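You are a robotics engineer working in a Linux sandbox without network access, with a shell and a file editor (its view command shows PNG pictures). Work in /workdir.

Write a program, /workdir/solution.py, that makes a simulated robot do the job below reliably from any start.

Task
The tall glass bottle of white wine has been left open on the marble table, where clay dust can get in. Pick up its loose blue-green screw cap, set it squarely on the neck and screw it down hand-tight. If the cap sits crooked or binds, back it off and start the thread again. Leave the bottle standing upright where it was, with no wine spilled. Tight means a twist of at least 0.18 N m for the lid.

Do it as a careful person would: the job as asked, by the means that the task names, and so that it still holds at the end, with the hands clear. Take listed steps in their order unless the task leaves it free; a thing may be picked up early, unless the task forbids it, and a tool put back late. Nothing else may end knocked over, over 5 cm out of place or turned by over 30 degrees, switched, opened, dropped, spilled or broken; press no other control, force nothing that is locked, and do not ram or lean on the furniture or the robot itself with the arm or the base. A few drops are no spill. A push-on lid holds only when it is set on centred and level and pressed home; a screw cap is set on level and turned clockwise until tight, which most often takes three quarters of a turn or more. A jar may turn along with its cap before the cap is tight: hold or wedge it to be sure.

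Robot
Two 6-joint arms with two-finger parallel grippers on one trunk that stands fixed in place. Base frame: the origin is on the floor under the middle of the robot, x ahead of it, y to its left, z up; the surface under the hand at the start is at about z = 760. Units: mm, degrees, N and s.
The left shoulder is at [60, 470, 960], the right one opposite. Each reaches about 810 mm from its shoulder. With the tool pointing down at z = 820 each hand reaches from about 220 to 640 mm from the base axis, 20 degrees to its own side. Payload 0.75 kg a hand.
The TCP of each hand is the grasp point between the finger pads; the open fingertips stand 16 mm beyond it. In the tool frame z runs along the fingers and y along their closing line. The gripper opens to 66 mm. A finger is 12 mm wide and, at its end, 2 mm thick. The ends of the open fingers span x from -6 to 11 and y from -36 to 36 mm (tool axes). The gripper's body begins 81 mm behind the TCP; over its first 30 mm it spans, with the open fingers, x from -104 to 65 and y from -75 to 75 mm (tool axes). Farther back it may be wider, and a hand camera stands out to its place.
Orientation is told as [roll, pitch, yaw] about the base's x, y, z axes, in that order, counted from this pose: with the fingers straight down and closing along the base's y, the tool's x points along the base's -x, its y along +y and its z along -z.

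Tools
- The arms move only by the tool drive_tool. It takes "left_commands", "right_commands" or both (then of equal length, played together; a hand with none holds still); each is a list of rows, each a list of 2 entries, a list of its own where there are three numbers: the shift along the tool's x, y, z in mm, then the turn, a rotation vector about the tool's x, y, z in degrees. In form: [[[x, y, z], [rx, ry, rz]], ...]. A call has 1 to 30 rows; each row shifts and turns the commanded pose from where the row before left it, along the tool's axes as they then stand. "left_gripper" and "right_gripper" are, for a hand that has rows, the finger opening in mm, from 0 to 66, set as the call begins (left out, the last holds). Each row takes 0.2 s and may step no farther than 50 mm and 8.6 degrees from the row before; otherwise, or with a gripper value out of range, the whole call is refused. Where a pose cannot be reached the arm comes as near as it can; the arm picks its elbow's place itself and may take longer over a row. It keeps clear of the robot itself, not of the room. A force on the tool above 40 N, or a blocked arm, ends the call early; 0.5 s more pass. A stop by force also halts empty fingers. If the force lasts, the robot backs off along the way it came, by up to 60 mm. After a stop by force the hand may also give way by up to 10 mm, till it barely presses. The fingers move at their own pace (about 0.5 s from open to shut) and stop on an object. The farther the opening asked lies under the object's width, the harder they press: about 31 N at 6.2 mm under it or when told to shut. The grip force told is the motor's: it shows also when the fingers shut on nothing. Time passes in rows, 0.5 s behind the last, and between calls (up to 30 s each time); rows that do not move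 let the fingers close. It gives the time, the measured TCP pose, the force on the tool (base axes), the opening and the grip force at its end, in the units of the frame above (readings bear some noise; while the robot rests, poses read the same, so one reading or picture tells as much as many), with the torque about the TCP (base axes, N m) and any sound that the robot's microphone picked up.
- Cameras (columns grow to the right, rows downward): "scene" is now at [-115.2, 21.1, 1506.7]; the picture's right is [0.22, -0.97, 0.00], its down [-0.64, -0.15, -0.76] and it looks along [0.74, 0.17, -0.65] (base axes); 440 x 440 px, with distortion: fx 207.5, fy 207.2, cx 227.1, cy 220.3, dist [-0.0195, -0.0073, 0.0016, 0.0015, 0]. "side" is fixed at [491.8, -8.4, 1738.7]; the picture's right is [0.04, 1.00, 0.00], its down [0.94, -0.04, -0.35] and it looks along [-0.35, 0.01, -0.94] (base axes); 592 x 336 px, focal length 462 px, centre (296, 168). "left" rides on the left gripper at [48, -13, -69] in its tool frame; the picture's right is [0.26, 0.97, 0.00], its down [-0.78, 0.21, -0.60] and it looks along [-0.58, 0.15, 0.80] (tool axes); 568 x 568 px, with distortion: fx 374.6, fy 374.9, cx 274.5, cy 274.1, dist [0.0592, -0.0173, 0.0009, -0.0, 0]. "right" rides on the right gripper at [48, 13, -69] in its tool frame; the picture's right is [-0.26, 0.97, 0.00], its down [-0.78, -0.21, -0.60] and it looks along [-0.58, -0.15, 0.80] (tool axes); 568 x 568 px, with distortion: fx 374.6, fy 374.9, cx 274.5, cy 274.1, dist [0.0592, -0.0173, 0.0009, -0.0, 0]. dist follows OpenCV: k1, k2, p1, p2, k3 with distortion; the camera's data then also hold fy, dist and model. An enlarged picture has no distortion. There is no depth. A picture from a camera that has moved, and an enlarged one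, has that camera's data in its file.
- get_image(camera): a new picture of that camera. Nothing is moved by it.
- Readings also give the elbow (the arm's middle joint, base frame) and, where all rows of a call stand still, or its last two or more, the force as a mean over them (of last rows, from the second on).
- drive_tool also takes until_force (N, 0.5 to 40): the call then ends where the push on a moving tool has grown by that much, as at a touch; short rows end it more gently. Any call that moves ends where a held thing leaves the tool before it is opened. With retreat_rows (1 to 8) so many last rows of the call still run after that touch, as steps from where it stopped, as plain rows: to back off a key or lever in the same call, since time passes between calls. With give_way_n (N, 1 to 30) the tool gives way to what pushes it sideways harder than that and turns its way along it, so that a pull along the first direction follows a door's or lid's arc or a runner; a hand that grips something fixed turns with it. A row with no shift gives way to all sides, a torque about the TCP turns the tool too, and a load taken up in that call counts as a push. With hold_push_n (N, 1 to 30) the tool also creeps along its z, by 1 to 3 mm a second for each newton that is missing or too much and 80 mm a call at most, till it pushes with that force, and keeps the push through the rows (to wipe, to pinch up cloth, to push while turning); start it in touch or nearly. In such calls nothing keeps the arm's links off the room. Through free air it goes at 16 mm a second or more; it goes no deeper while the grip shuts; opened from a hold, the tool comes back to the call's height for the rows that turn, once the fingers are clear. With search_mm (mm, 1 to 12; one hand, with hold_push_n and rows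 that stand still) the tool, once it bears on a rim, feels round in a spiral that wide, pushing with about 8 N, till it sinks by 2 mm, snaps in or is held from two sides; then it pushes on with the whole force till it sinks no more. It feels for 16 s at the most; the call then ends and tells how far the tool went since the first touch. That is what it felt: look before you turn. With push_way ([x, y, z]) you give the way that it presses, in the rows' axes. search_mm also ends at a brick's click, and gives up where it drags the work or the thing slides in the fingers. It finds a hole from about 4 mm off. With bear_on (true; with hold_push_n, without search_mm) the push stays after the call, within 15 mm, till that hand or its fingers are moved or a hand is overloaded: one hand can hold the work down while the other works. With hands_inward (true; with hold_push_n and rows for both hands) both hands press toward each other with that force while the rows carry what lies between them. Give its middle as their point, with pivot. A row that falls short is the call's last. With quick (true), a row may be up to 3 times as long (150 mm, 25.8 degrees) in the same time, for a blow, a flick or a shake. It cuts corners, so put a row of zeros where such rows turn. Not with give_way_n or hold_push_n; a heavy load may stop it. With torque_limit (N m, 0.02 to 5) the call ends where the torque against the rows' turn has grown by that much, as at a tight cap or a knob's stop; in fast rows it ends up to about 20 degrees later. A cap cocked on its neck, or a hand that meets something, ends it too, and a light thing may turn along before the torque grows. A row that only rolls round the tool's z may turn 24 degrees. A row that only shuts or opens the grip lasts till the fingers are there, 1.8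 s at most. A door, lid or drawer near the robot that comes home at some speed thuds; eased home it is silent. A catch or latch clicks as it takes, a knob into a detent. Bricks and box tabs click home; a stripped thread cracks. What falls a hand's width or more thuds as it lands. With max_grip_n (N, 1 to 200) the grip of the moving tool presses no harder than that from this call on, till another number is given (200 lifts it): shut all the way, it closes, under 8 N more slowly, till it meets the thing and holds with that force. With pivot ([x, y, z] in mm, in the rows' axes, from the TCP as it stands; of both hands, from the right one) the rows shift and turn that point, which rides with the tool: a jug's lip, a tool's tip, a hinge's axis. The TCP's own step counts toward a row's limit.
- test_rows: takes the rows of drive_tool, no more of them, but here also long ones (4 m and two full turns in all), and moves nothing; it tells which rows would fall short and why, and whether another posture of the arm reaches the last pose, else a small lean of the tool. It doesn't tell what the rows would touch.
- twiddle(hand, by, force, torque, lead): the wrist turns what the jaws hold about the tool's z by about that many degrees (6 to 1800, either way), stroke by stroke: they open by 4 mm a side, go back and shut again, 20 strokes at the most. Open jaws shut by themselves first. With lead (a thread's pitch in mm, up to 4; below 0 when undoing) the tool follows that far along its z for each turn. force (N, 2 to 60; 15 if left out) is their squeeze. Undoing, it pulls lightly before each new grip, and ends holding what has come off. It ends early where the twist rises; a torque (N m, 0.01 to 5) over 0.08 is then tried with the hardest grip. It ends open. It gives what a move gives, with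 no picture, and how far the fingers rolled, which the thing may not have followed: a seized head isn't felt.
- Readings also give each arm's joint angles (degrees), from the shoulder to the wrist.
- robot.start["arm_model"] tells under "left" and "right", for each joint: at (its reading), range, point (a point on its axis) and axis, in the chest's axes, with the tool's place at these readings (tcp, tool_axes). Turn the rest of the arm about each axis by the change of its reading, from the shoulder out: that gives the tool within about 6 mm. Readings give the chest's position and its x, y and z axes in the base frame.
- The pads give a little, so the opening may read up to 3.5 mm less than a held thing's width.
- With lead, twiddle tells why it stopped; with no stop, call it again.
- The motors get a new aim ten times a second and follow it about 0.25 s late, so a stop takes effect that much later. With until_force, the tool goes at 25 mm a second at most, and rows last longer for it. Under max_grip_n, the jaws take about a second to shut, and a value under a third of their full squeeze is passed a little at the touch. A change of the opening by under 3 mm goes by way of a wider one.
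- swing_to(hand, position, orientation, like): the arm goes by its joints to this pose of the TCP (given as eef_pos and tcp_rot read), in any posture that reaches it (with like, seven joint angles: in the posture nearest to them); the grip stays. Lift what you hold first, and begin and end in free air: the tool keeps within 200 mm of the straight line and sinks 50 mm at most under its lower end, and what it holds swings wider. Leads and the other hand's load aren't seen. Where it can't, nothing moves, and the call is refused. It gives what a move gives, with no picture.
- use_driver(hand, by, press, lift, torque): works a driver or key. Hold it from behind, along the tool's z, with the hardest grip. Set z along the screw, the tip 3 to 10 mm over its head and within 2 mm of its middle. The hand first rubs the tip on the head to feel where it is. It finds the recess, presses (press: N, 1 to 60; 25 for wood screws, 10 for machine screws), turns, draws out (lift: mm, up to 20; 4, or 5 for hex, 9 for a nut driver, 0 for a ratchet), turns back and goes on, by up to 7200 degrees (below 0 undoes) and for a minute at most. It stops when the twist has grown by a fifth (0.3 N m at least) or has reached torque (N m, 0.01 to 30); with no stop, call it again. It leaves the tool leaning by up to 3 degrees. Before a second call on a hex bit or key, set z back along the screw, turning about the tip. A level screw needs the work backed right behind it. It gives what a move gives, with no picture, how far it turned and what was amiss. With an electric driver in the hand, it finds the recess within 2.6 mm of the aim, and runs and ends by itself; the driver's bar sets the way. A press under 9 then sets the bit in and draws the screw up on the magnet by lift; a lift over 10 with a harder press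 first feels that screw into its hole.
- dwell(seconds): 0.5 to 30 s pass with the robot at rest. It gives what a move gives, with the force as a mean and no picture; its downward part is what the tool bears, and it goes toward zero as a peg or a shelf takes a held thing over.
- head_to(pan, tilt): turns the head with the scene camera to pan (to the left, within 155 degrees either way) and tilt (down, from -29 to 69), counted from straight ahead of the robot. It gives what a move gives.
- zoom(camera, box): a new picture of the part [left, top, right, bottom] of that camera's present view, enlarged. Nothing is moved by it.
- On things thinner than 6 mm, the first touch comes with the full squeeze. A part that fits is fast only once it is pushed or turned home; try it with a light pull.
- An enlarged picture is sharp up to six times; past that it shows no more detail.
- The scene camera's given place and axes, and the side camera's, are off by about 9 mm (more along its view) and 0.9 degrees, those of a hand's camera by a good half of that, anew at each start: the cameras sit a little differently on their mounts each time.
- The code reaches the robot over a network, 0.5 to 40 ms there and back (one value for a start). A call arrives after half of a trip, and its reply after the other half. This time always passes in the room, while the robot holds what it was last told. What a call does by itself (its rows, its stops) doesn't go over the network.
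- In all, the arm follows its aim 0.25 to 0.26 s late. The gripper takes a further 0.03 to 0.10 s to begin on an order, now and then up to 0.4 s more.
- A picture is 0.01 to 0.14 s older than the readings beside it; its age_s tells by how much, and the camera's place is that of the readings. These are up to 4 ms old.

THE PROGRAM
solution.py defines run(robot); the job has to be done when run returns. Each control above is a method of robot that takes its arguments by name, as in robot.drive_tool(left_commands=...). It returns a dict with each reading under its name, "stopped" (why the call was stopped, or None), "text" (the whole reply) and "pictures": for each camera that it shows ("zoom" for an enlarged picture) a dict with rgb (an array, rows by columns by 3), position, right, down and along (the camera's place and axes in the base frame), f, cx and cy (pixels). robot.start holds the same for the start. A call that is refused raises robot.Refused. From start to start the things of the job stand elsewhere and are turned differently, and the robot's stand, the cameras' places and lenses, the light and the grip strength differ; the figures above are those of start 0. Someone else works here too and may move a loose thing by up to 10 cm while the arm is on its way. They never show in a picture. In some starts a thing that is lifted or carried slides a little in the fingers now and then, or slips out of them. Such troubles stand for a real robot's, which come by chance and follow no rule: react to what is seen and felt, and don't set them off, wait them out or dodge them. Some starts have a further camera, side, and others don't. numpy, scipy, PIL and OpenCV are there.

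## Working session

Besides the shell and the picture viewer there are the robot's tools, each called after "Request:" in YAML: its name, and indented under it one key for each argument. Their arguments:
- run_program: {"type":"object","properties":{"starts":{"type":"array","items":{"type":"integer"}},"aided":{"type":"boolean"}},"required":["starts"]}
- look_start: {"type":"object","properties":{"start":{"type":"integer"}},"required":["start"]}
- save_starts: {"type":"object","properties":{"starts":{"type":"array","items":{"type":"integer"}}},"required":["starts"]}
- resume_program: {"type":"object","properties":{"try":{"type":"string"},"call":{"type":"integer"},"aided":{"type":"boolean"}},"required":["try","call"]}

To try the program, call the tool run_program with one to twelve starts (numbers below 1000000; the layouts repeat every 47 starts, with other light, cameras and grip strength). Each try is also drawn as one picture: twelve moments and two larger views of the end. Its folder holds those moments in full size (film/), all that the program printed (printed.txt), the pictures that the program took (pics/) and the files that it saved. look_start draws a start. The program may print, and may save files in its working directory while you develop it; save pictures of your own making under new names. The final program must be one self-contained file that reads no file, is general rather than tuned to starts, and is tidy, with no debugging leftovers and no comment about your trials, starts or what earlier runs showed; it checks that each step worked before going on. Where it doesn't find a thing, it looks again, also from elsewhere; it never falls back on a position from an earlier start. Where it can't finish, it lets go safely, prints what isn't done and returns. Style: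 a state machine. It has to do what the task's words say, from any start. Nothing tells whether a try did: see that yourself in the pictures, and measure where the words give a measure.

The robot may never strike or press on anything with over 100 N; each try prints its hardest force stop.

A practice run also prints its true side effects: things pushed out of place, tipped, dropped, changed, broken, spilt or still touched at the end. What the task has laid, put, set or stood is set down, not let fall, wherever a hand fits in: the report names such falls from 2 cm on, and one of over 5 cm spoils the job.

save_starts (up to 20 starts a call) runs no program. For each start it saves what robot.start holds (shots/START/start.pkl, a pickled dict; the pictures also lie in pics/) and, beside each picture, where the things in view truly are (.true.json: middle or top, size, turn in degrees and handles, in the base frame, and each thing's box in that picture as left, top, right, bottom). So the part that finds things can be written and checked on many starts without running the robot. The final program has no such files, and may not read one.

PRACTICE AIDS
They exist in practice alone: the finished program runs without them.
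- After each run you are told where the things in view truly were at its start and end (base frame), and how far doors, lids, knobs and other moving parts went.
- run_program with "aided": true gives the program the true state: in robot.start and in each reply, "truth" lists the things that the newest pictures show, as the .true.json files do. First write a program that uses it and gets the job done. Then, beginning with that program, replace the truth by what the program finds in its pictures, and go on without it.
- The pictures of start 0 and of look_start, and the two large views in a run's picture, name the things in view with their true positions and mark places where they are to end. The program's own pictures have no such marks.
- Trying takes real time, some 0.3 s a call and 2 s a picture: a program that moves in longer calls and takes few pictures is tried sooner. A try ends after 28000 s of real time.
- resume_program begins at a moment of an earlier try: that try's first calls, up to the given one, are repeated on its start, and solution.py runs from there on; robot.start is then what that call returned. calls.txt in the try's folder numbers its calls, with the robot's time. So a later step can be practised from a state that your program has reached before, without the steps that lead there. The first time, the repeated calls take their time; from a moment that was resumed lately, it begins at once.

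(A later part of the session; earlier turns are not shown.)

```bash
cd /workdir && cat dev/p7_job.py
```

```text
# ---------------------------------------------------------------- the job

# Hand poses high over the table: bearing and distance from the shoulder, height, the fingers' way, lean and roll.
LOOKOUTS = [(54, 360, 1150, 44, 10, 0), (32, 340, 1130, 59, 25, 0), (44, 390, 1128, 54, 45, 0), (60, 330, 1130, 14, 35, 0),
            (34, 310, 1160, 4, 5, 0), (42, 360, 1140, 39, 22, 30), (24, 380, 1135, 29, 40, -20)]
PARKED = LOOKOUTS[-1]
WORK_AREA = np.array([(200, 420, TABLE), (200, -420, TABLE), (560, 0, TABLE + BOTTLE_HEIGHT)])
HEAD_TILT = 48
TIGHT_TWIST, FIRM_TWIST = 0.3, 0.2
LANDING_FORCE = 15.0
LOOSE_TILT = 15
MOST_TURN = 620
MOST_VISITS = 12


class Moved(Trouble):
    """The bottle or the cap is no longer where it was seen."""


class Job:
    """A state machine: each state is a method that does one step, checks it and returns the next state."""

    def __init__(self, robot):
        self.robot, self.rig = robot, Rig(robot)
        self.planner = Planner(self.rig.chains)
        self.bottle = self.cap = self.plan = self.capper = self.helper = None
        self.held = None      # the cap in the capper's tool frame, while that carries it
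        self.neck = None      # the mouth where the helper's camera places it
        self.mouth = None     # the mouth where the capper has to aim
        self.tip = 0.0        # how far the bottle is tipped toward the helper
        self.free_places = []
        self.on_neck = self.tight = False
        self.misses = []      # where the cap has landed on the rim, counted from the mouth
        self.aim = np.zeros(3)

    def run(self):
        state, visits = self.survey, Counter()
        while state:
            visits[state] += 1
            if visits[state] > MOST_VISITS:
                state = self.give_up
            try:
                state = state()
            except (Trouble, self.robot.Refused) as trouble:
                print(f"{state.__name__}: {trouble}")
                state = self.recover

    # ------------------------------------------------------------ states

    def survey(self):
        """Look round the table with both hands, to learn how the arms and cameras truly stand."""
        rig, views = self.rig, []
        rig.turn_head(0, HEAD_TILT)
        for lookout in LOOKOUTS:
            rig.drive({arm: arm.aims([self.lookout_posture(arm, lookout)], 35)[0] for arm in rig.arms.values()})
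            views += [rig.look(hand) for hand in HANDS]
        for hand, arm in rig.arms.items():
            rig.calibration.fit_fingers([view for view in views if view.camera == hand], arm.told(), arm.opening())
        rig.calibration.fit(views + [rig.zoom("scene", (560, y, 830), 310) for y in (150, -150)])
        return self.find

    def find(self):
        """Find the bottle and the cap, with the head first and then with the hands from several places."""
        bottle = cap = None
        for view in self.search_views(*self.rig.arms.values()):
            bottle = bottle or self.find_bottle(view)
            cap = cap or self.find_cap(view) or (bottle and self.find_cap_on(bottle, view.camera))
            if bottle and cap:
                self.bottle, self.cap = bottle, cap
                self.on_neck = cap.p[2] > TABLE + BOTTLE_HEIGHT / 2
                self.free_places.append(np.r_[(bottle.p if self.on_neck else cap.middle)[:2], TABLE + CAP_HEIGHT / 2])
                return self.come_to_cap if self.on_neck else self.approach
        raise Trouble("the cap is not to be seen" if bottle else "no standing bottle is to be seen")

    def approach(self):
        plan, pose = self.planner.choose(self.cap.middle, self.bottle.p)
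        self.adopt(plan)
        self.move(self.capper, backed_off(pose, PICK_RUN_UP))
        return self.pick

    def pick(self):
        """See from close by how the cap stands, take it and lift it."""
        arm = self.capper
        view = self.rig.zoom(arm.name, self.cap.middle, 45)
        cap = locate_on_table(view, self.cap, 25)
        if cap.match < GOOD_MATCH:
            raise Moved("the cap on the table is not where it was")
        self.cap = right_way_round(cap, [view])
        if self.cap.tilt > LOOSE_TILT:
            return self.turn_over
        self.take_from_table(leaning(azimuth(arm.tool().R[:, 2]), self.plan.lean))
        return self.carry

    def turn_over(self):
        """Take a cap that lies on its side or upside down, and set it down upright, or nearer to that."""
        self.clear_hands()
        hand, take, put, place = self.planner.turning_over(self.cap, self.free_places[-2:], self.bottle.p)
        if hand != self.capper.name:
            self.capper, self.helper = self.helper, self.capper
        self.move(self.capper, backed_off(pick_pose(self.cap.middle, take), PICK_RUN_UP))
        self.take_from_table(take)
        self.put_on_table(put, place)
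        return self.recover

    def carry(self):
        """Bring the cap over the neck."""
        self.check_held()
        plan, _ = self.planner.choose(self.cap.middle, self.bottle.p, self.plan)
        if plan.grasp != self.plan.grasp:
            return self.set_down
        self.adopt(plan)
        self.move(self.capper, self.over_neck(HOVER))
        return self.watch

    def come_to_cap(self):
        """Bring the empty capper over a cap that already sits on the neck."""
        plans = self.planner.plans(self.bottle.p)
        if not plans:
            raise Trouble("no hand reaches the neck")
        self.adopt(plans[0])
        self.move(self.capper, self.at_cap(np.mean(self.plan.stroke)).shifted(60 * UP))
        self.capper.line(self.capper.tool().shifted(-15 * UP))
        guess = Body(self.mouth - SEAT_DEPTH * UP)
        self.cap = locate_cap(self.rig.zoom(self.capper.name, guess.middle, 55), guess, 24)
        if self.cap.match < GOOD_MATCH:
            raise Moved("the cap on the neck is not where it was")
        self.mouth = self.cap.p + SEAT_DEPTH * UP
        return self.pluck if self.cap.tilt > LOOSE_TILT else self.watch

    def pluck(self):
        """Take a cap that hangs loosely askew on the mouth, and lift it off."""
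        arm = self.capper
        goal = turning_pose(self.cap.middle, self.way(), self.plan.lean)
        arm.line(goal, 10)
        arm.settle(goal, 1.5, 2)
        arm.ease()
        self.shut_on_cap()
        self.held, self.mouth, self.on_neck = self.cap.seen_from(arm.tool()), self.cap.p, False
        self.lift_clear(HOVER)
        return self.carry

    def watch(self):
        """Bring the helper's camera to the neck."""
        self.move(self.helper, self.planner.watching_pose(self.plan, self.bottle.p))
        if self.on_neck:
            cap = self.sight(CAP_ON_NECK, self.helper.name, Body(self.bottle.p - SEAT_DEPTH * UP), 24, "the cap on the neck", 3)
            self.neck = Body(cap.p + SEAT_DEPTH * UP)
            return self.hold
        self.neck = self.sight(NECK, self.helper.name, self.bottle, 24, "the neck")
        self.mouth = (self.bottle.p + self.neck.p) / 2
        return self.align

    def align(self):
        """Level the cap and bring it over the middle of the mouth, by both hands' cameras."""
        arm, self.aim = self.capper, best_aim(self.misses, self.plan.seating)
        for _ in range(8):
            offset, axis = self.measure_carried()
            if angle_between(self.held.axis, leaning(0, self.plan.lean)[2]) > 14:
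                print("the cap has turned in the fingers")
                return self.set_down
            if offset[2] < 14 and np.hypot(*(offset - self.aim)[:2]) < 0.9 and angle_between(axis, UP) < 2:
                break
            goal = self.over_neck(17 if offset[2] > 28 else 8)
            if np.linalg.norm(goal.p - arm.tool().p) > 8:
                arm.line(goal.shifted(2 * UP), 10)
            arm.settle(goal, 0.5, 2.5)
        return self.seat

    def seat(self):
        """Lower the cap onto the thread and let it settle there."""
        arm = self.capper
        offsets = [pose.outer(self.held.p) - self.mouth for pose in self.lower(arm, self.over_neck(-SEAT_DEPTH), 0)]
        depth, _ = self.measure_on_neck()
        if depth < SEAT_DEPTH - 4 or offsets[-1][2] > -SEAT_DEPTH / 2:
            print("the cap did not go down on the neck")
            self.misses.append(next((offset for offset in offsets if offset[2] < 2), offsets[-1]) * [1, 1, 0])
            return self.lift_off
        self.mouth = arm.tool().outer(self.held.p) + depth * UP
        arm.ease()
        self.held, self.on_neck = None, True
        self.draw_back()
        return self.hold

    def hold(self):
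        """See that the cap sits squarely, and take the neck with the helper."""
        depth, tilt = self.measure_on_neck()
        if depth < SEAT_DEPTH - 1.5 or tilt > 5:
            print("the cap sits crooked")
            return self.back_off
        if not self.plan.holds_upright and depth < SNUG_DEPTH:
            return self.run_down
        self.hold_neck()
        return self.screw

    def run_down(self):
        """Turn the cap down the easy part of the thread, where the bottle needs no holding."""
        rehearsal = self.rehearse()
        for _ in range(int(MOST_TURN / np.ptp(self.plan.stroke))):
            self.stroke(*rehearsal)
            if self.measure_on_neck()[0] > SNUG_DEPTH + 0.3:
                self.draw_back()
                return self.hold
        print("the cap binds")
        return self.back_off

    def screw(self):
        """Turn the cap clockwise, stroke by stroke, until it twice refuses to go on. An unheld bottle is pressed down."""
        rehearsal, turned, stops = self.rehearse(), 0.0, 0
        press, most = (3, MOST_TURN) if self.plan.hold else (9, 140)
        while stops < 2 and turned < most:
            angle, stopped = self.stroke(*rehearsal, press)
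            turned += angle
            stops = (stops + 1 if angle < 32 else 1) if stopped else 0
        self.tight = stops == 2
        return self.inspect

    def inspect(self):
        """Let go of the bottle and see that the cap stopped at the foot of the thread."""
        self.release_neck()
        self.draw_back()
        depth, tilt = self.measure_on_neck()
        if depth < TIGHT_DEPTH - 0.7 or tilt > 5:
            print("the cap binds, or its thread has not caught")
            self.tight = False
            return self.back_off
        return self.finish if self.tight else self.recover if self.plan.hold else self.give_up

    def back_off(self):
        """Unscrew a cap that sits crooked or binds, until it lifts off."""
        arm, (first, last) = self.capper, self.plan.stroke
        if self.plan.holds_upright:
            self.hold_neck()
        for _ in range(10):
            self.take_cap(last)
            for way in np.linspace(last, first, 8)[1:]:
                self.turn_to(way)
            rest = arm.tool()
            for rise in (5, 10, 15):
                arm.correct(rest.shifted(rise * UP), 0, 0)
            if arm.tool().p[2] - rest.p[2] > 8 and arm.grips():
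                self.held, self.on_neck = self.cap.seen_from(rest), False
                return self.lift_off
            arm.ease()
            arm.grip(LOOSE)
        raise Trouble("the cap does not come off")

    def lift_off(self):
        self.lift_clear(14)
        return self.align

    def set_down(self):
        """Put the carried cap back on the table, to take it anew."""
        self.put_cap_down()
        return self.recover

    def recover(self):
        """Get both hands clear of the bottle and look again."""
        self.planner.failed += [self.plan] * bool(self.plan)
        if not (self.held and self.capper.grips()):
            self.clear_hands()
            return self.find
        self.lift_clear(HOVER)
        self.park(self.helper)
        self.park(self.capper)
        self.bottle = next(filter(None, map(self.find_bottle, self.search_views(self.helper))), None) or self.bottle
        return self.carry

    def finish(self):
        self.clear_hands()
        bottle = self.find_bottle(self.rig.zoom("scene", WORK_AREA, 40))
        if not (bottle and self.find_cap_on(bottle, "scene")):
            raise Trouble("the capped bottle is not to be seen standing")
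        print("done: the cap is screwed down tight and the bottle stands upright")

    def give_up(self):
        for step in (self.put_cap_down, self.clear_hands):
            try:
                step()
            except (Trouble, self.robot.Refused) as trouble:
                print(trouble)
        print("not done: " + ("the last look at the bottle failed" if self.tight else
                              "the cap is not screwed down tight" if self.on_neck else "the cap is not on the bottle"))

    # ------------------------------------------------------------ looking

    def search_views(self, *arms):
        rig = self.rig
        yield rig.zoom("scene", WORK_AREA, 40)
        for pan in (35, -35, 0):
            rig.turn_head(pan, HEAD_TILT)
            yield rig.zoom("scene", WORK_AREA @ rot(-pan * UP), 40)
        for lookout in LOOKOUTS[:3] + [PARKED]:
            for arm in arms:
                arm.swing([self.lookout_posture(arm, lookout)])
                yield rig.look(arm.name)

    def close_look_at_bottle(self, camera, guess):
        view = self.rig.zoom(camera, [guess.p, guess.p - BOTTLE_HEIGHT * UP], 55)
        return locate(BOTTLE, view, guess, 14, 0.5, 3), view

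    def find_bottle(self, view):
        found = (self.close_look_at_bottle(view.camera, guess) for guess in bottle_places(view)[:3] if guess.match > 0.24)
        return next((bottle for bottle, look in found if bottle.match > GOOD_MATCH and holds_wine(bottle, look)), None)

    def find_cap(self, view):
        found = (locate_on_table(self.rig.zoom(view.camera, guess.middle, 45), guess, 10, 3) for guess in cap_places(view)[:3])
        return next((cap for cap in found if cap.match > GOOD_MATCH), None)

    def find_cap_on(self, bottle, camera):
        cap = locate_cap(self.rig.zoom(camera, bottle.p, 45), Body(bottle.p - SEAT_DEPTH * UP), 14)
        return cap if cap.match > GOOD_MATCH else None

    def sight(self, shape, camera, guess, reach, name, tilt=1.0):
        """Find a thing close to where it is expected."""
        points = shape.outline(guess, self.rig.lens(camera).pose.p)[0]
        body = locate(shape, self.rig.zoom(camera, points, reach + 3), guess, reach, tilt)
        if body.match < GOOD_MATCH or np.linalg.norm(body.p - guess.p) > 1.6 * reach:
            raise Moved(f"{name} is not where it was")
        return body

    def check_bottle(self):
        """Raise if the head sees the bottle in another place. An arm that hides it is no reason to stop."""
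        bottle, _ = self.close_look_at_bottle("scene", self.bottle)
        if bottle.match < GOOD_MATCH:
            bottle = self.find_bottle(self.rig.zoom("scene", WORK_AREA, 40)) or self.bottle
        if np.hypot(*(bottle.p - self.bottle.p)[:2]) > 14:
            self.bottle = bottle
            raise Moved("the bottle has been moved")

    def check_held(self):
        """See how the cap lies in the fingers."""
        arm = self.capper
        if not arm.grips():
            raise Moved("the cap has slipped out")
        cap = locate_cap(self.rig.look(arm.name), self.held.carried_by(arm.tool()), 12)
        if cap.match > GOOD_MATCH:
            self.held = cap.seen_from(arm.tool())

    def sight_cap_on_neck(self, reach):
        guess = Body(self.mouth - SEAT_DEPTH * UP).carried_by(self.tipped())
        self.cap = self.sight(CAP, self.capper.name, guess, reach, "the cap on the neck", 3)
        self.mouth = self.mouth + self.cap.p - guess.p

    def side_look(self, shape, expected, reach):
        """The helper's view of the neck, and in it the cap, which is expected at an offset from the mouth."""
        view = self.rig.zoom(self.helper.name, [self.neck.p - 44 * UP, self.neck.p + expected.p + CAP_HEIGHT * UP], 8 + reach)
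        cap = locate(shape, view, Body(self.neck.p + expected.p, expected.axis), reach, 6)
        if cap.match < FAIR_MATCH:
            raise Moved("the cap is not at the neck")
        return view, cap

    def measure_carried(self):
        """The carried cap's offset from the mouth and its axis. Brings `held` and `mouth` up to date."""
        arm = self.capper
        if not arm.grips():
            raise Moved("the cap has slipped out")
        cap = self.held.carried_by(arm.tool())
        view = self.rig.zoom(arm.name, [cap.p + CAP_HEIGHT * UP, self.mouth - 15 * UP], 24)
        cap = locate(CAP, view, cap, 10, 10)
        if cap.match < FAIR_MATCH:
            raise Moved("the cap is not to be seen in the fingers")
        expected = cap.p - self.mouth
        side, seen = self.side_look(CAP, Body(expected, cap.axis), 22 if expected[2] > 28 else 8)
        self.neck = locate(NECK, side, self.neck, 8, 0.8, 4)
        if self.neck.match < GOOD_MATCH:
            raise Moved("the neck is not where it was")
        sight = self.neck.p - side.pose.p
        offset = offset_from_neck(cap, view, seen.p - self.neck.p, sight)
        axis = unit(fused([(each.axis, (each.p - eye.pose.p) * [1, 1, 0], (0.7, 1, 2.5)) for each, eye in ((seen, side), (cap, view))]))
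        self.neck = Body(seen.p - offset)
        self.held, self.mouth = Body(cap.p, axis).seen_from(arm.tool()), cap.p - offset
        return offset, axis

    def measure_on_neck(self):
        """How far the cap covers the neck, and its tilt."""
        view, cap = self.side_look(CAP_ON_NECK, Body(-0.6 * SEAT_DEPTH * UP), 13)
        depth = depth_on_neck(cap, view)
        if depth is None:
            raise Moved("the neck is not under the cap")
        if depth > SEAT_DEPTH - 3:
            self.neck = Body(cap.p + depth * UP)
        return depth, cap.tilt

    # ------------------------------------------------------------ moving

    def adopt(self, plan):
        self.plan, self.capper, self.helper = plan, self.rig.arms[plan.capper], self.rig.arms[plan.helper]
        self.mouth = self.bottle.p
        self.park(self.helper)

    @staticmethod
    def lookout_posture(arm, lookout):
        bearing, distance, height, way, lean, roll = lookout
        inward = -np.sign(arm.chain.shoulder[1])
        place = np.r_[(arm.chain.shoulder + distance * heading(inward * bearing))[:2], height]
        return max(arm.chain.solutions(Pose(place, leaning(inward * way, lean) @ rot([0, 0, -inward * roll]))), key=lambda q: q[4])

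    def over_neck(self, height):
        held = self.held if height < HOVER else Body(self.held.p, leaning(0, self.plan.lean)[2])
        return carrying_pose(held, self.mouth + self.aim + height * UP, self.plan.seating, self.plan.lean)

    def tipped(self):
        return tipping(self.mouth, self.plan.hold[0] if self.tip else 0, self.tip)

    def at_cap(self, way):
        return self.tipped() * turning_pose(self.mouth + (CAP_HEIGHT / 2 - SEAT_DEPTH) * UP, way, self.plan.lean)

    def way(self):
        """The capper's compass way about the bottle's axis."""
        return azimuth(self.capper.tool().R[:, 2] @ self.tipped().R)

    def route(self, arm, goal):
        other = next(each for each in self.rig.arms.values() if each is not arm)
        shape = np.r_[hand_points(arm.opening()), HELD_CAP[:len(HELD_CAP) * arm.grips()]]
        obstacle = arm_points(other.chain, other.posture(), hand_points(other.opening()))
        return self.planner.route(arm.name, arm.posture(), goal, shape, self.bottle.p, obstacle)

    def move(self, arm, pose):
        """Go to a pose round the bottle, with a look at the bottle after each leg of the way."""
        goal, loaded = self.planner.posture(arm.name, pose, 3), arm.grips()
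        if goal is None:
            raise Trouble(f"the {arm.name} arm cannot reach {np.round(pose.p)}")
        for corner in self.route(arm, goal):
            start = arm.posture()
            legs = int(np.linalg.norm(arm.chain.pose(corner).p - arm.tool().p) / 130) + 1
            for leg in np.linspace(start, corner, legs + 1)[1:]:
                arm.swing([leg])
                if loaded and not arm.grips():
                    raise Moved("the cap has slipped out")
                self.check_bottle()

    def park(self, arm):
        goal = self.lookout_posture(arm, PARKED)
        if np.abs(goal - arm.posture()).max() > 6:
            arm.swing(self.route(arm, goal) if self.bottle else [goal])

    def clear_hands(self):
        """Open both hands, draw them straight back from what they are at, and park them."""
        self.held = None
        if self.tip:
            self.release_neck()
        arms = (self.capper, self.helper) if self.plan else self.rig.arms.values()
        for arm in arms:
            if arm.opening() < FULLY_OPEN - 3:
                arm.ease()
                arm.grip(FULLY_OPEN)
            tool = arm.tool()
            near = tool.p[2] < TABLE + 70 or (self.bottle and np.linalg.norm(tool.p - self.bottle.p + 25 * UP) < 80)
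            for clear in (backed_off(tool, 70), backed_off(tool, 25).shifted(50 * UP), tool.shifted(60 * UP)) * bool(near):
                if self.planner.posture(arm.name, clear, 3) is not None:
                    arm.line(clear)
                    break
        for arm in arms:
            self.park(arm)

    @staticmethod
    def lower(arm, goal, beyond):
        """Feel down toward a pose, in small steps that keep the hand over it, until something bears the hand.
        Returns the poses on the way."""
        poses = [arm.tool()]
        for height in np.arange(poses[0].p[2] - goal.p[2], -beyond - 13, -2.5)[1:]:
            arm.correct(goal.shifted(height * UP), 0, np.array([0.5, 0, 0, 0.5, 0.5, 0.5]))
            poses.append(arm.tool())
            if poses[-1].p[2] - goal.p[2] - height > 8 or arm.read("contact_force")[2] > LANDING_FORCE:
                break
        return poses

    def lift_clear(self, height):
        """If the carried cap is at the neck, lift it straight up to a height over the mouth."""
        tool = self.capper.tool()
        offset = tool.outer(self.held.p) - self.mouth
        if np.hypot(*offset[:2]) < 30 and offset[2] < height:
            self.capper.line(tool.shifted((height - offset[2]) * UP), 6)
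        self.release_neck()

    def take_from_table(self, axes):
        """Close in on the cap until two looks agree, take it and lift it. One that lies is taken below its widest."""
        arm, cap, lying = self.capper, self.cap, abs(self.cap.tilt - 90) < 45
        for look in range(5):
            shape, tilt = (CAP, 5) if lying else (CAP_ON_TABLE, 1)
            guess, cap = cap, self.sight(shape, arm.name, cap if lying else cap.turned_to(UP), 25, "the cap on the table", tilt)
            distance = 0 if look and np.linalg.norm(cap.middle - guess.middle) < 6 else 30
            goal = backed_off(pick_pose(cap.middle - 6 * lying * UP, axes), distance)
            if bottle_clearance(goal.outer(hand_points(FULLY_OPEN)), self.bottle.p) < 3:
                raise Moved("the cap is too close to the bottle for this grasp")
            if np.linalg.norm(goal.p - arm.tool().p) > 8:
                arm.line(goal.shifted(2 * UP), 10)
            arm.settle(goal, 1.5 + distance / 20, 1.5 + distance / 20)
            if not distance:
                break
        self.shut_on_cap()
        self.held = cap.seen_from(arm.tool())
        arm.line(goal.shifted(25 * UP))
        arm.line(backed_off(goal, PICK_RUN_UP).shifted(15 * UP))

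    def put_on_table(self, axes, place):
        arm, pose = self.capper, Pose(place - axes @ self.held.middle, axes)
        self.move(arm, pose.shifted(60 * UP))
        arm.line(pose.shifted(20 * UP))
        self.lower(arm, pose, 12)
        arm.ease()
        arm.grip(LOOSE)
        self.held = None

    def put_cap_down(self):
        if not (self.held and self.capper.grips()):
            return
        self.lift_clear(HOVER)
        self.park(self.helper)
        picks = [(*self.planner.pick(self.capper.name, self.plan.lean, place, self.bottle.p), place) for place in self.free_places]
        pose, _, place = max(picks, key=lambda pick: pick[1], default=(None, 0, None))
        if pose is None:
            raise Trouble("no free place to put the cap down")
        self.put_on_table(pose.R, place)

    def draw_back(self):
        self.capper.grip(FULLY_OPEN)
        self.capper.line(backed_off(self.capper.tool(), 25))

    def hold_neck(self):
        """Take the neck with the helper. Where that falls short, the capper tips the capped bottle toward it."""
        arm, hold = self.helper, self.plan.hold
        if not hold or arm.grips():
            return
        arm.line(backed_off(holding_pose(self.neck.p, *hold), 28))
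        cap = self.sight(CAP_ON_NECK, arm.name, Body(self.neck.p - SEAT_DEPTH * UP), 10, "the cap on the neck", 3)
        goal = holding_pose(cap.p + SEAT_DEPTH * UP, *hold)
        if hold[2]:
            self.take_cap(np.mean(self.plan.stroke))
            self.tip_bottle(hold[2])
        arm.line(goal, 10)
        arm.settle(goal, 1.0, 3)
        arm.ease()
        if not 21 < arm.grip(0) < 34:
            raise Trouble("the fingers did not close on the neck")

    def release_neck(self):
        arm = self.helper
        if self.tip and not self.capper.grips():
            self.take_cap(np.mean(self.plan.stroke))
        if arm.shut:
            arm.ease()
            arm.grip(FULLY_OPEN)
            arm.line(backed_off(arm.tool(), HOLD_RUN_UP))
        if self.tip:
            self.tip_bottle(0)

    def tip_bottle(self, angle):
        arm, way = self.capper, self.way()
        for self.tip in np.linspace(self.tip, angle, 6)[1:]:
            arm.go(arm.postures([self.at_cap(way)]), 8)
        arm.ease()

    def open_hand_to(self, way):
        """Bring the loose fingers round the cap and turn them to a compass way."""
        arm, now = self.capper, self.way()
        if np.linalg.norm(arm.tool().p - self.at_cap(now).p) > 8 and not arm.shut:
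            arm.line(self.at_cap(now), 10)
        if abs(arm.opening() - LOOSE) > 5:
            arm.grip(LOOSE)
        arm.go(arm.postures([self.at_cap(now + turn) for turn in np.linspace(0, wrap(way - now), 9)[1:]]), learn=0.5)
        arm.settle(self.at_cap(way), 1.5, 2)

    def take_cap(self, way):
        arm = self.capper
        self.open_hand_to(way)
        self.sight_cap_on_neck(8)
        arm.settle(self.at_cap(way), 1.0, 2)
        arm.ease()
        self.shut_on_cap()

    def shut_on_cap(self):
        if not 2 * CAP_RADIUS - 6 < self.capper.grip(0) < 2 * CAP_RADIUS + 5:
            raise Trouble("the fingers did not close on the cap")

    def turn_to(self, way, shift=np.zeros(3)):
        """Turn the capper a little about the neck. Returns the twist that it then bears."""
        arm = self.capper
        halfway = way + wrap(self.way() - way) / 2
        arm.go(arm.postures([self.at_cap(each).shifted(shift) for each in (halfway, way)]))
        return arm.read("torque")[2]

    def rehearse(self):
        """A stroke with loose fingers. Returns its ways, the twist that friction alone shows, and the arm's drift."""
        first, last = self.plan.stroke
        ways = np.linspace(first, last, round((first - last) / 7) + 1)
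        self.open_hand_to(first)
        self.sight_cap_on_neck(8)
        start, idle = self.mouth, [self.turn_to(way) for way in ways[1:]]
        self.sight_cap_on_neck(8)
        drift, self.mouth = self.mouth - start, start
        return ways, np.array(idle), drift

    def stroke(self, ways, idle, drift, press=3):
        """Take the cap, turn it clockwise and let go. Returns the angle and whether the cap resisted."""
        self.take_cap(ways[0])
        arm, width, twists = self.capper, self.capper.opening(), []
        for way, friction, share in zip(ways[1:], idle, np.linspace(0, 1, len(ways))[1:]):
            twists.append(self.turn_to(way, share * drift - press * UP) - friction)
            resists = twists[-1] > TIGHT_TWIST or sum(twists[-3:]) > 3 * FIRM_TWIST + 0.06 or arm.opening() < width - 1.5
            if resists:
                break
        arm.ease()
        arm.grip(LOOSE)
        return ways[0] - way, resists


def run(robot):
    Job(robot).run()
```

```bash
cd /workdir && cat dev/p4_things.py dev/p5_vision.py
```

```text
# ---------------------------------------------------------------- the things

TABLE = 760.0
CAP_RADIUS, CAP_HEIGHT = 16.5, 24.0
BOTTLE_HEIGHT, FOOT_RADIUS = 296.0, 36.0
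BOTTLE_PROFILE = np.array([(4, 39.3), (120, 39.4), (140, 37.0), (165, 30.3), (190, 24.3), (215, 17.8), (235, 14.0),
                           (274, 13.4), (292, 14.1)])
COLLAR_RADIUS, COLLAR_DEPTH = 15.2, 27.3
SEAT_DEPTH, SNUG_DEPTH, TIGHT_DEPTH = 17.2, 18.9, 20.2    # how far the cap covers the neck along its thread


def bottle_radius(height):
    return np.maximum(np.interp(height, *BOTTLE_PROFILE.T), 15.5)


@dataclass
class Body:
    """A round thing: the middle of its opening, its axis, and how well its outline matched a picture."""
    p: np.ndarray
    axis: np.ndarray = field(default_factory=UP.copy)
    match: float = 0.0

    def seen_from(self, pose):
        return Body(pose.inner(self.p), self.axis @ pose.R, self.match)

    def carried_by(self, pose):
        return Body(pose.outer(self.p), pose.R @ self.axis, self.match)

    @property
    def middle(self):
        return self.p + CAP_HEIGHT / 2 * self.axis

    @property
    def tilt(self):
        return angle_between(self.axis, UP)

    def turned_to(self, axis):
        """The cap with the same middle and another axis."""
        return Body(self.middle - CAP_HEIGHT / 2 * unit(axis), unit(axis), self.match)


@dataclass
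class Shape:
    """Edges of a round thing. Walls are (radius, height, radius, height). Rings are (radius, height, rounding, kind):
    "top" and "bottom" end the thing, a "ridge" shows on the camera's side, and so does a "lip" that ends it below."""
    walls: list
    rings: list
    spacing: float = 1.0

    def outline(self, body, eye):
        """Points on the edges seen from `eye`, the edges' directions and the outward directions there."""
        above = (eye - body.p) @ body.axis
        toward = eye - body.p - above * body.axis
        distance, toward = np.linalg.norm(toward), unit(toward)
        side, parts = np.cross(body.axis, toward), []
        for r0, h0, r1, h1 in self.walls:
            count = max(int(abs(h1 - h0) / self.spacing), 1)
            share, slope = (np.arange(count) + 0.5) / count, (r1 - r0) / (h1 - h0)
            r, h = r0 + (r1 - r0) * share, h0 + (h1 - h0) * share
            turn = np.arccos(np.clip((r - slope * (h - above)) / distance, -1, 1))
            parts += [np.c_[r, h, sign * turn, np.full((count, 3), (slope, 0, 1)), np.zeros(count)] for sign in (1, -1)]
        for r, h, rounding, kind in self.rings:
            rim, end = np.arccos(min(r / distance, 1)), {"top": 1, "bottom": -1, "ridge": 0, "lip": -9}[kind]
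            first, last = {"ridge": (-rim - 0.4, rim + 0.4), "lip": (0.3 - rim, rim - 0.3)}.get(
                kind, (rim, 2 * np.pi - rim) if end * (above - h) > 0 else (-rim, rim))
            count = int(np.pi * (r + rounding) / self.spacing)
            turn = first + (last - first) * (np.arange(count) + 0.5) / count
            grazing = unit(np.c_[np.full(count, abs(above - h)), end * np.abs(distance * np.cos(turn) - r)])
            parts.append(np.c_[(r, h) + rounding * grazing, turn, np.full((count, 4), (0, 1, 0, end))])
        r, h, turn, d_radius, d_turn, d_height, end = np.concatenate(parts).T[..., None]
        radial, around = np.cos(turn) * toward + np.sin(turn) * side, np.cos(turn) * side - np.sin(turn) * toward
        return body.p + r * radial + h * body.axis, d_radius * radial + d_turn * around + d_height * body.axis, \
            radial + end * body.axis


CAP_WALLS, CAP_TOP = [(15.6, 3.5, 15.6, 16.5), (15.9, 18.5, 15.9, 22)], (14.4, 22.3, 1.5, "top")
CAP = Shape(CAP_WALLS + [(15.45, -2, 15.45, 1)], [CAP_TOP, (14.4, -2.7, 0.9, "bottom")])
CAP_ON_NECK = Shape(CAP.walls, [CAP_TOP, (15.0, -4.2, 0, "lip")])
CAP_ON_TABLE = Shape(CAP_WALLS, [CAP_TOP, (15.6, 0.2, 0, "bottom")])
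NECK = Shape([(13.4, -46, 13.4, -30), (14.1, -16.5, 14.1, -4.5), (13.25, -23.5, 13.25, -19.5)],
             [(15.3, -25.5, 0, "ridge"), (13.4, -2.85, 0, "top")])
BOTTLE = Shape([(r0, h0 - BOTTLE_HEIGHT, r1, h1 - BOTTLE_HEIGHT) for (h0, r0), (h1, r1) in zip(BOTTLE_PROFILE, BOTTLE_PROFILE[1:])],
               NECK.rings + [(35, 4 - BOTTLE_HEIGHT, 4, "bottom")], 3.0)


# ---------------------------------------------------------------- vision

GOOD_MATCH, FAIR_MATCH = 0.4, 0.27    # for a thing in full view, and for a cap between the fingers


def sample(image, pixels):
    pixels = np.asarray(pixels, np.float32)
    return cv2.remap(image, pixels[..., 0], pixels[..., 1], cv2.INTER_LINEAR, borderMode=cv2.BORDER_REPLICATE)


def tealness(colours):
    """Near 1 on the cap's blue-green, about 0 on greys and lower on warm colours."""
    red, green, blue = np.moveaxis(colours, -1, 0)
    return ((green + blue) / 2 - 0.35 * np.abs(green - blue) - red) / (colours.max(-1) + 18)


def wine_likeness(colours):
    red, green, blue = np.moveaxis(colours, -1, 0)
    return (np.minimum(red, green) - blue - np.abs(red - green)) / (colours.max(-1) + 18)


def edges_of(shape, body, view):
    """The shape's edge points, their pixels and the outward normals in the picture."""
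    points, along, outward = shape.outline(body, view.pose.p)
    pixels = view.project(points)
    normals = unit(view.project(points + 0.1 * along) - pixels) @ [[0, 1], [-1, 0]]
    return points, pixels, normals * np.sign(((view.project(points + 0.1 * outward) - pixels) * normals).sum(1))[:, None]


class Edges:
    """How much a picture looks like an edge at given pixels, across given outward normals."""

    def __init__(self, view, blur, robot):
        self.view, self.blur, self.robot = view, max(blur, 0.8), robot.astype(np.float32)
        self.colours = cv2.GaussianBlur(view.rgb.astype(np.float32), (0, 0), self.blur)
        self.faint = 0.1 * np.percentile(self.colours[::4, ::4], 90) + 3

    def across(self, pixels, normals, distance):
        return sample(self.colours, pixels - distance * normals), sample(self.colours, pixels + distance * normals)

    def in_sight(self, pixels, normals):
        return self.view.shows(pixels, 2) * (1 - sample(self.robot, pixels - (2 * self.blur + 1) * normals))

    def __call__(self, pixels, normals):
        inside, outside = self.across(pixels, normals, self.blur)
        step = np.linalg.norm(inside - outside, axis=-1)
        return step / (step + self.faint) * self.in_sight(pixels, normals) * self.likeness(pixels, normals)


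class GlassEdges(Edges):
    """Glass is darker than what lies behind it, unless that is dark itself."""

    def likeness(self, pixels, normals):
        inside, outside = self.across(pixels, normals, 1.5 * self.blur)
        darker = (outside - inside).mean(-1) / self.faint
        return np.maximum(np.clip(0.6 + 2 * darker, 0.3, 1), np.clip(1.3 - outside.mean(-1) / (4 * self.faint), 0, 0.8))


class CapEdges(Edges):
    """The cap's colour lies on the inside only. Shade and the camera itself may tinge the rest with blue."""

    def __init__(self, view, blur, robot):
        super().__init__(view, blur, robot)
        teal = tealness(self.colours[::4, ::4])
        self.tinge = np.percentile(np.r_[0, np.maximum(teal[teal < 0.22], 0)], 70)

    def likeness(self, pixels, normals):
        inside, outside = map(tealness, self.across(pixels, normals, 2.2 * self.blur + 1))
        return np.clip((inside - outside - 0.02) / 0.12, 0, 1) * np.clip((0.13 + self.tinge - outside) / 0.1, 0.1, 1)


def slide(shape, body, edges, reach, depth):
    """Places, up to `reach` mm across the view and `depth` mm along it, where the outline matches best."""
    view, found = edges.view, []
    eye, distance, span = view.pose.p, np.linalg.norm(body.p - view.pose.p), reach * view.scale(body.p)
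    steps = np.linspace(-span, span, 2 * min(int(span / (1.3 * edges.blur)), 60) + 3)
    shifts = np.stack(np.meshgrid(steps, steps), -1).reshape(-1, 2)
    count = int(depth / (0.035 * distance) + 0.5)
    for farther in distance * (1 + 0.035 * np.arange(-count, count + 1)):
        _, pixels, normals = edges_of(shape, Body(eye + farther * unit(body.p - eye), body.axis), view)
        every = slice(None, None, max(len(pixels) // 60, 1))
        scores = edges(pixels[every, None] + shifts, normals[every, None]).mean(0)
        grid = scores.reshape(len(steps), -1)
        for best in np.flatnonzero((grid == ndimage.maximum_filter(grid, 5)) & (grid > 0.85 * grid.max())):
            found.append(Body(eye + farther * view.rays(view.project(body.p) + shifts[best])[0], body.axis, scores[best]))
    return sorted(found, key=lambda place: -place.match)


def fit(shape, body, levels, guess, sigma):
    """Refine a body's place and tilt on ever finer edges. `sigma`: how far x, y, z and tilt may be off the guess."""
    prior, view = 1 / np.r_[sigma, sigma[3], sigma[3]] ** 2, levels[0].view
    for edges in np.repeat(levels, 3):
        scale, spread = view.scale(body.p), 1.6 * edges.blur
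        points, pixels, normals = edges_of(shape, body, view)
        offsets = np.linspace(-2.4 * spread, 2.4 * spread, 21)
        strength = edges(pixels[:, None] + offsets[:, None] * normals[:, None], normals[:, None])
        peaks = (strength[:, 1:-1] >= strength[:, :-2]) & (strength[:, 1:-1] > strength[:, 2:])
        merit = peaks * strength[:, 1:-1] ** 2 * np.exp(-0.5 * (offsets[1:-1] / spread) ** 2)
        rows, best = np.arange(len(points)), merit.argmax(1)
        a, b, c = (strength[rows, best + i] for i in range(3))
        miss = offsets[best + 1] + (offsets[1] - offsets[0]) * np.clip((a - c) / np.minimum(2 * (a + c - 2 * b), -1e-6), -0.5, 0.5)
        weight = merit[rows, best] / (1 + (miss / spread) ** 2) / ((0.2 * scale) ** 2 + 0.5)
        gain = np.stack([((view.project(points + 0.1 * e) - pixels) * normals).sum(1) * 10 for e in np.eye(3)], 1)
        gain = np.c_[gain, np.radians(np.cross(points - body.p, gain))]
        off = np.r_[body.p - guess.p, turn_onto(guess.axis, body.axis)]
        step = np.linalg.solve(np.diag(prior) + gain.T * weight @ gain, gain.T @ (weight * miss) - prior * off)
        shown = max(edges.in_sight(pixels[:, None], normals[:, None]).sum(), 0.6 * len(points))
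        body = Body(body.p + step[:3], rot(step[3:]) @ body.axis, np.sqrt(merit[rows, best]).sum() / shown)
    return body


def locate(shape, view, guess, reach, tilt=1.0, height=None):
    """The best fit of a shape within `reach` mm of a guess, which may be off by about `tilt` and `height`."""
    scale, kind = view.scale(guess.p), GlassEdges if shape in (BOTTLE, NECK) else CapEdges
    if not view.shows(view.project(guess.p), -reach * scale - 0.3 * view.size[0]) or scale > 25:
        return Body(guess.p, guess.axis)
    robot = view.robot_mask(max(5 * scale, 3))
    levels = [kind(view, blur * shape.spacing * scale, robot) for blur in (0.55, 0.3, 0.15)]
    sigma = np.array([0.6 * reach, 0.6 * reach, height or 0.6 * reach, tilt])
    depth = 1.5 / np.linalg.norm(unit(guess.p - view.pose.p) / sigma[:3])
    starts = slide(shape, guess, levels[0], reach, depth)[:4] or [guess]
    return max((fit(shape, start, levels, guess, sigma) for start in starts), key=lambda body: body.match)


def locate_cap(view, guess, reach):
    """The best fit of a cap that may have tilted by some tens of degrees, in any direction."""
    axes = [guess.axis] + [rot(22 * heading(way)) @ guess.axis for way in range(0, 360, 60)]
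    fits = [locate(CAP, view, guess.turned_to(axis), reach, 10) for axis in axes]
    return max(fits, key=lambda cap: cap.match + 0.03 * (cap is fits[0]))


def locate_on_table(view, guess, reach, height=None):
    """The best fit of a cap on the table: on an end, or else on its side. Its outline does not tell the ends apart."""
    standing = locate(CAP_ON_TABLE, view, guess.turned_to(UP), reach, 1, height)
    if standing.match > 0.6:
        return standing
    lying = max((locate(CAP, view, guess.turned_to(heading(way)), reach, 10, height) for way in range(0, 180, 30)),
                key=lambda cap: cap.match)
    lying = locate(CAP, view, lying.turned_to(lying.axis * [1, 1, 0]), 3, 1)
    return max(standing, lying, key=lambda cap: cap.match)


def right_way_round(cap, views):
    """Tell a cap's ends apart in the view that shows one best: the hollow is much darker than the wall."""
    view = max(views, key=lambda view: abs(unit(view.pose.p - cap.middle) @ cap.axis))
    cap = cap.turned_to(cap.axis * np.sign((view.pose.p - cap.middle) @ cap.axis))
    side = unit(np.cross(cap.axis, view.pose.p - cap.middle))
    front = np.cross(side, cap.axis)
    grid = np.array(list(itertools.product(np.linspace(-1, 1, 7), repeat=2)))
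    end = cap.p + CAP_HEIGHT * cap.axis + 7 * grid @ [side, front]
    wall = cap.middle + 7 * grid[:, :1] * cap.axis + 15.6 * (np.cos(grid[:, 1:]) * front + np.sin(grid[:, 1:]) * side)
    end, wall = np.median(sample(view.rgb[..., 1], view.project([end, wall])), axis=1)
    return cap.turned_to(-cap.axis) if end < 0.6 * wall else cap


def offset_from_neck(cap, view, offset, sight):
    """Refine a cap's offset from the mouth, as one camera has it along its line of `sight`, by a second camera's view.
    One camera alone may take the glass's inner edge for the outer one, and misjudge how far away it is."""
    necks = {shift: locate(NECK, view, Body(cap.p - offset + shift * unit(sight) + 2 * UP), 3, 0.8, 1.5)
             for shift in range(-15, 16, 5)}
    shift = max(necks, key=lambda shift: necks[shift].match - 0.006 * abs(shift))
    if necks[shift].match < 0.33:
        return offset
    return fused([(offset, sight, (0.3, 0.4, 0.013 * np.linalg.norm(sight) + abs(shift))),
                  (cap.p - necks[shift].p, necks[shift].p - view.pose.p, (0.55, 20, 20))])


def depth_on_neck(cap, view):
    """How far a cap covers the neck, by the dark band of the bottle's collar under it. None without such a band."""
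    toward, depths = azimuth(view.pose.p - cap.p), np.arange(-8, 26, 0.2)
    arc = cap.p + COLLAR_RADIUS * np.array([heading(toward + turn) for turn in np.linspace(-70, 70, 41)])
    green = cv2.GaussianBlur(view.rgb[..., 1].astype(np.float32), (0, 0), 1)
    light = np.log(sample(green, view.project(arc + (depths[:, None, None] - COLLAR_DEPTH) * UP)) + 10).mean(1)
    light = ndimage.uniform_filter1d(light, 9)
    darker = np.minimum(light[:-24], light[24:]) - light[12:-12]
    return depths[12 + darker.argmax()] if darker.max() > 0.2 else None


def bottle_places(view):
    """Where on the table a picture shows the bottle's outline round the wine's colour, the likeliest first."""
    edges, found = GlassEdges(view, 1.0, view.robot_mask(7)), []
    wine = np.clip(wine_likeness(edges.colours) / 0.3, 0, 1)
    offsets = np.array(list(itertools.product(np.arange(-48, 50, 6), np.arange(-48, 50, 4), [0])))
    for x, y in itertools.product(range(150, 700, 100), range(-500, 550, 100)):
        mouth = np.array([x, y, TABLE + BOTTLE_HEIGHT])
        points, _, normals = edges_of(BOTTLE, Body(mouth), view)
        scores = edges(view.project(points[::4, None] + offsets), normals[::4, None]).mean(0)
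        core = mouth - np.outer(np.linspace(0.6, 0.75, 4) * BOTTLE_HEIGHT, UP)
        scores *= 0.4 + 0.6 * sample(wine, view.project(core[:, None] + offsets)).mean(0)
        found.append(Body(mouth + offsets[scores.argmax()], match=scores.max()))
    return sorted(found, key=lambda place: -place.match)


def holds_wine(bottle, view):
    """Whether a fair part of the bottle's belly has the wine's colour."""
    side = unit(np.cross(bottle.p - view.pose.p, UP))
    belly = bottle.p - np.linspace(0.6, 0.9, 12)[:, None, None] * BOTTLE_HEIGHT * UP + np.linspace(-20, 20, 5)[:, None] * side
    colours = sample(cv2.GaussianBlur(view.rgb.astype(np.float32), (0, 0), 2), view.project(belly))
    return (wine_likeness(colours) > 0.12).mean() > 0.22


def teal_spots(view):
    """Middle pixel and area of each patch in the cap's colour, the largest first."""
    colours = cv2.GaussianBlur(view.rgb.astype(np.float32), (0, 0), 1.0)
    teal = (tealness(colours) > 0.3) & (np.abs(colours[..., 1] - colours[..., 2]) < 0.28 * colours.max(-1))
    labels, count = ndimage.label(ndimage.binary_fill_holes(ndimage.binary_opening(teal, iterations=2)))
    spots = [(np.argwhere(labels == n).mean(0)[::-1], (labels == n).sum()) for n in range(1, count + 1)]
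    return sorted(spots, key=lambda spot: -spot[1])


def cap_places(view):
    """Where on the table a picture shows a patch of the cap's colour and size, the likeliest first."""
    found = []
    for pixel, area in teal_spots(view):
        middle = view.at_height(pixel, TABLE + CAP_HEIGHT / 2)
        share = area / (2 * CAP_RADIUS * view.scale(middle)) ** 2
        if 0.15 < share < 2.2 and 50 < middle[0] < 800 and abs(middle[1]) < 800:
            found.append(Body(middle - CAP_HEIGHT / 2 * UP, match=-abs(np.log(share / 0.8))))
    return sorted(found, key=lambda place: -place.match)


def fused(measurements):
    """One vector from several, each given with its line of sight and its errors sideways, upward and along that."""
    total, weighted = np.zeros((3, 3)), np.zeros(3)
    for value, sight, sigma in measurements:
        sideways = unit(np.cross(sight, UP))
        axes = np.array([sideways, np.cross(sideways, unit(sight)), unit(sight)]) / np.array(sigma)[:, None]
        total, weighted = total + axes.T @ axes, weighted + axes.T @ axes @ value
    return np.linalg.solve(total, weighted)
```

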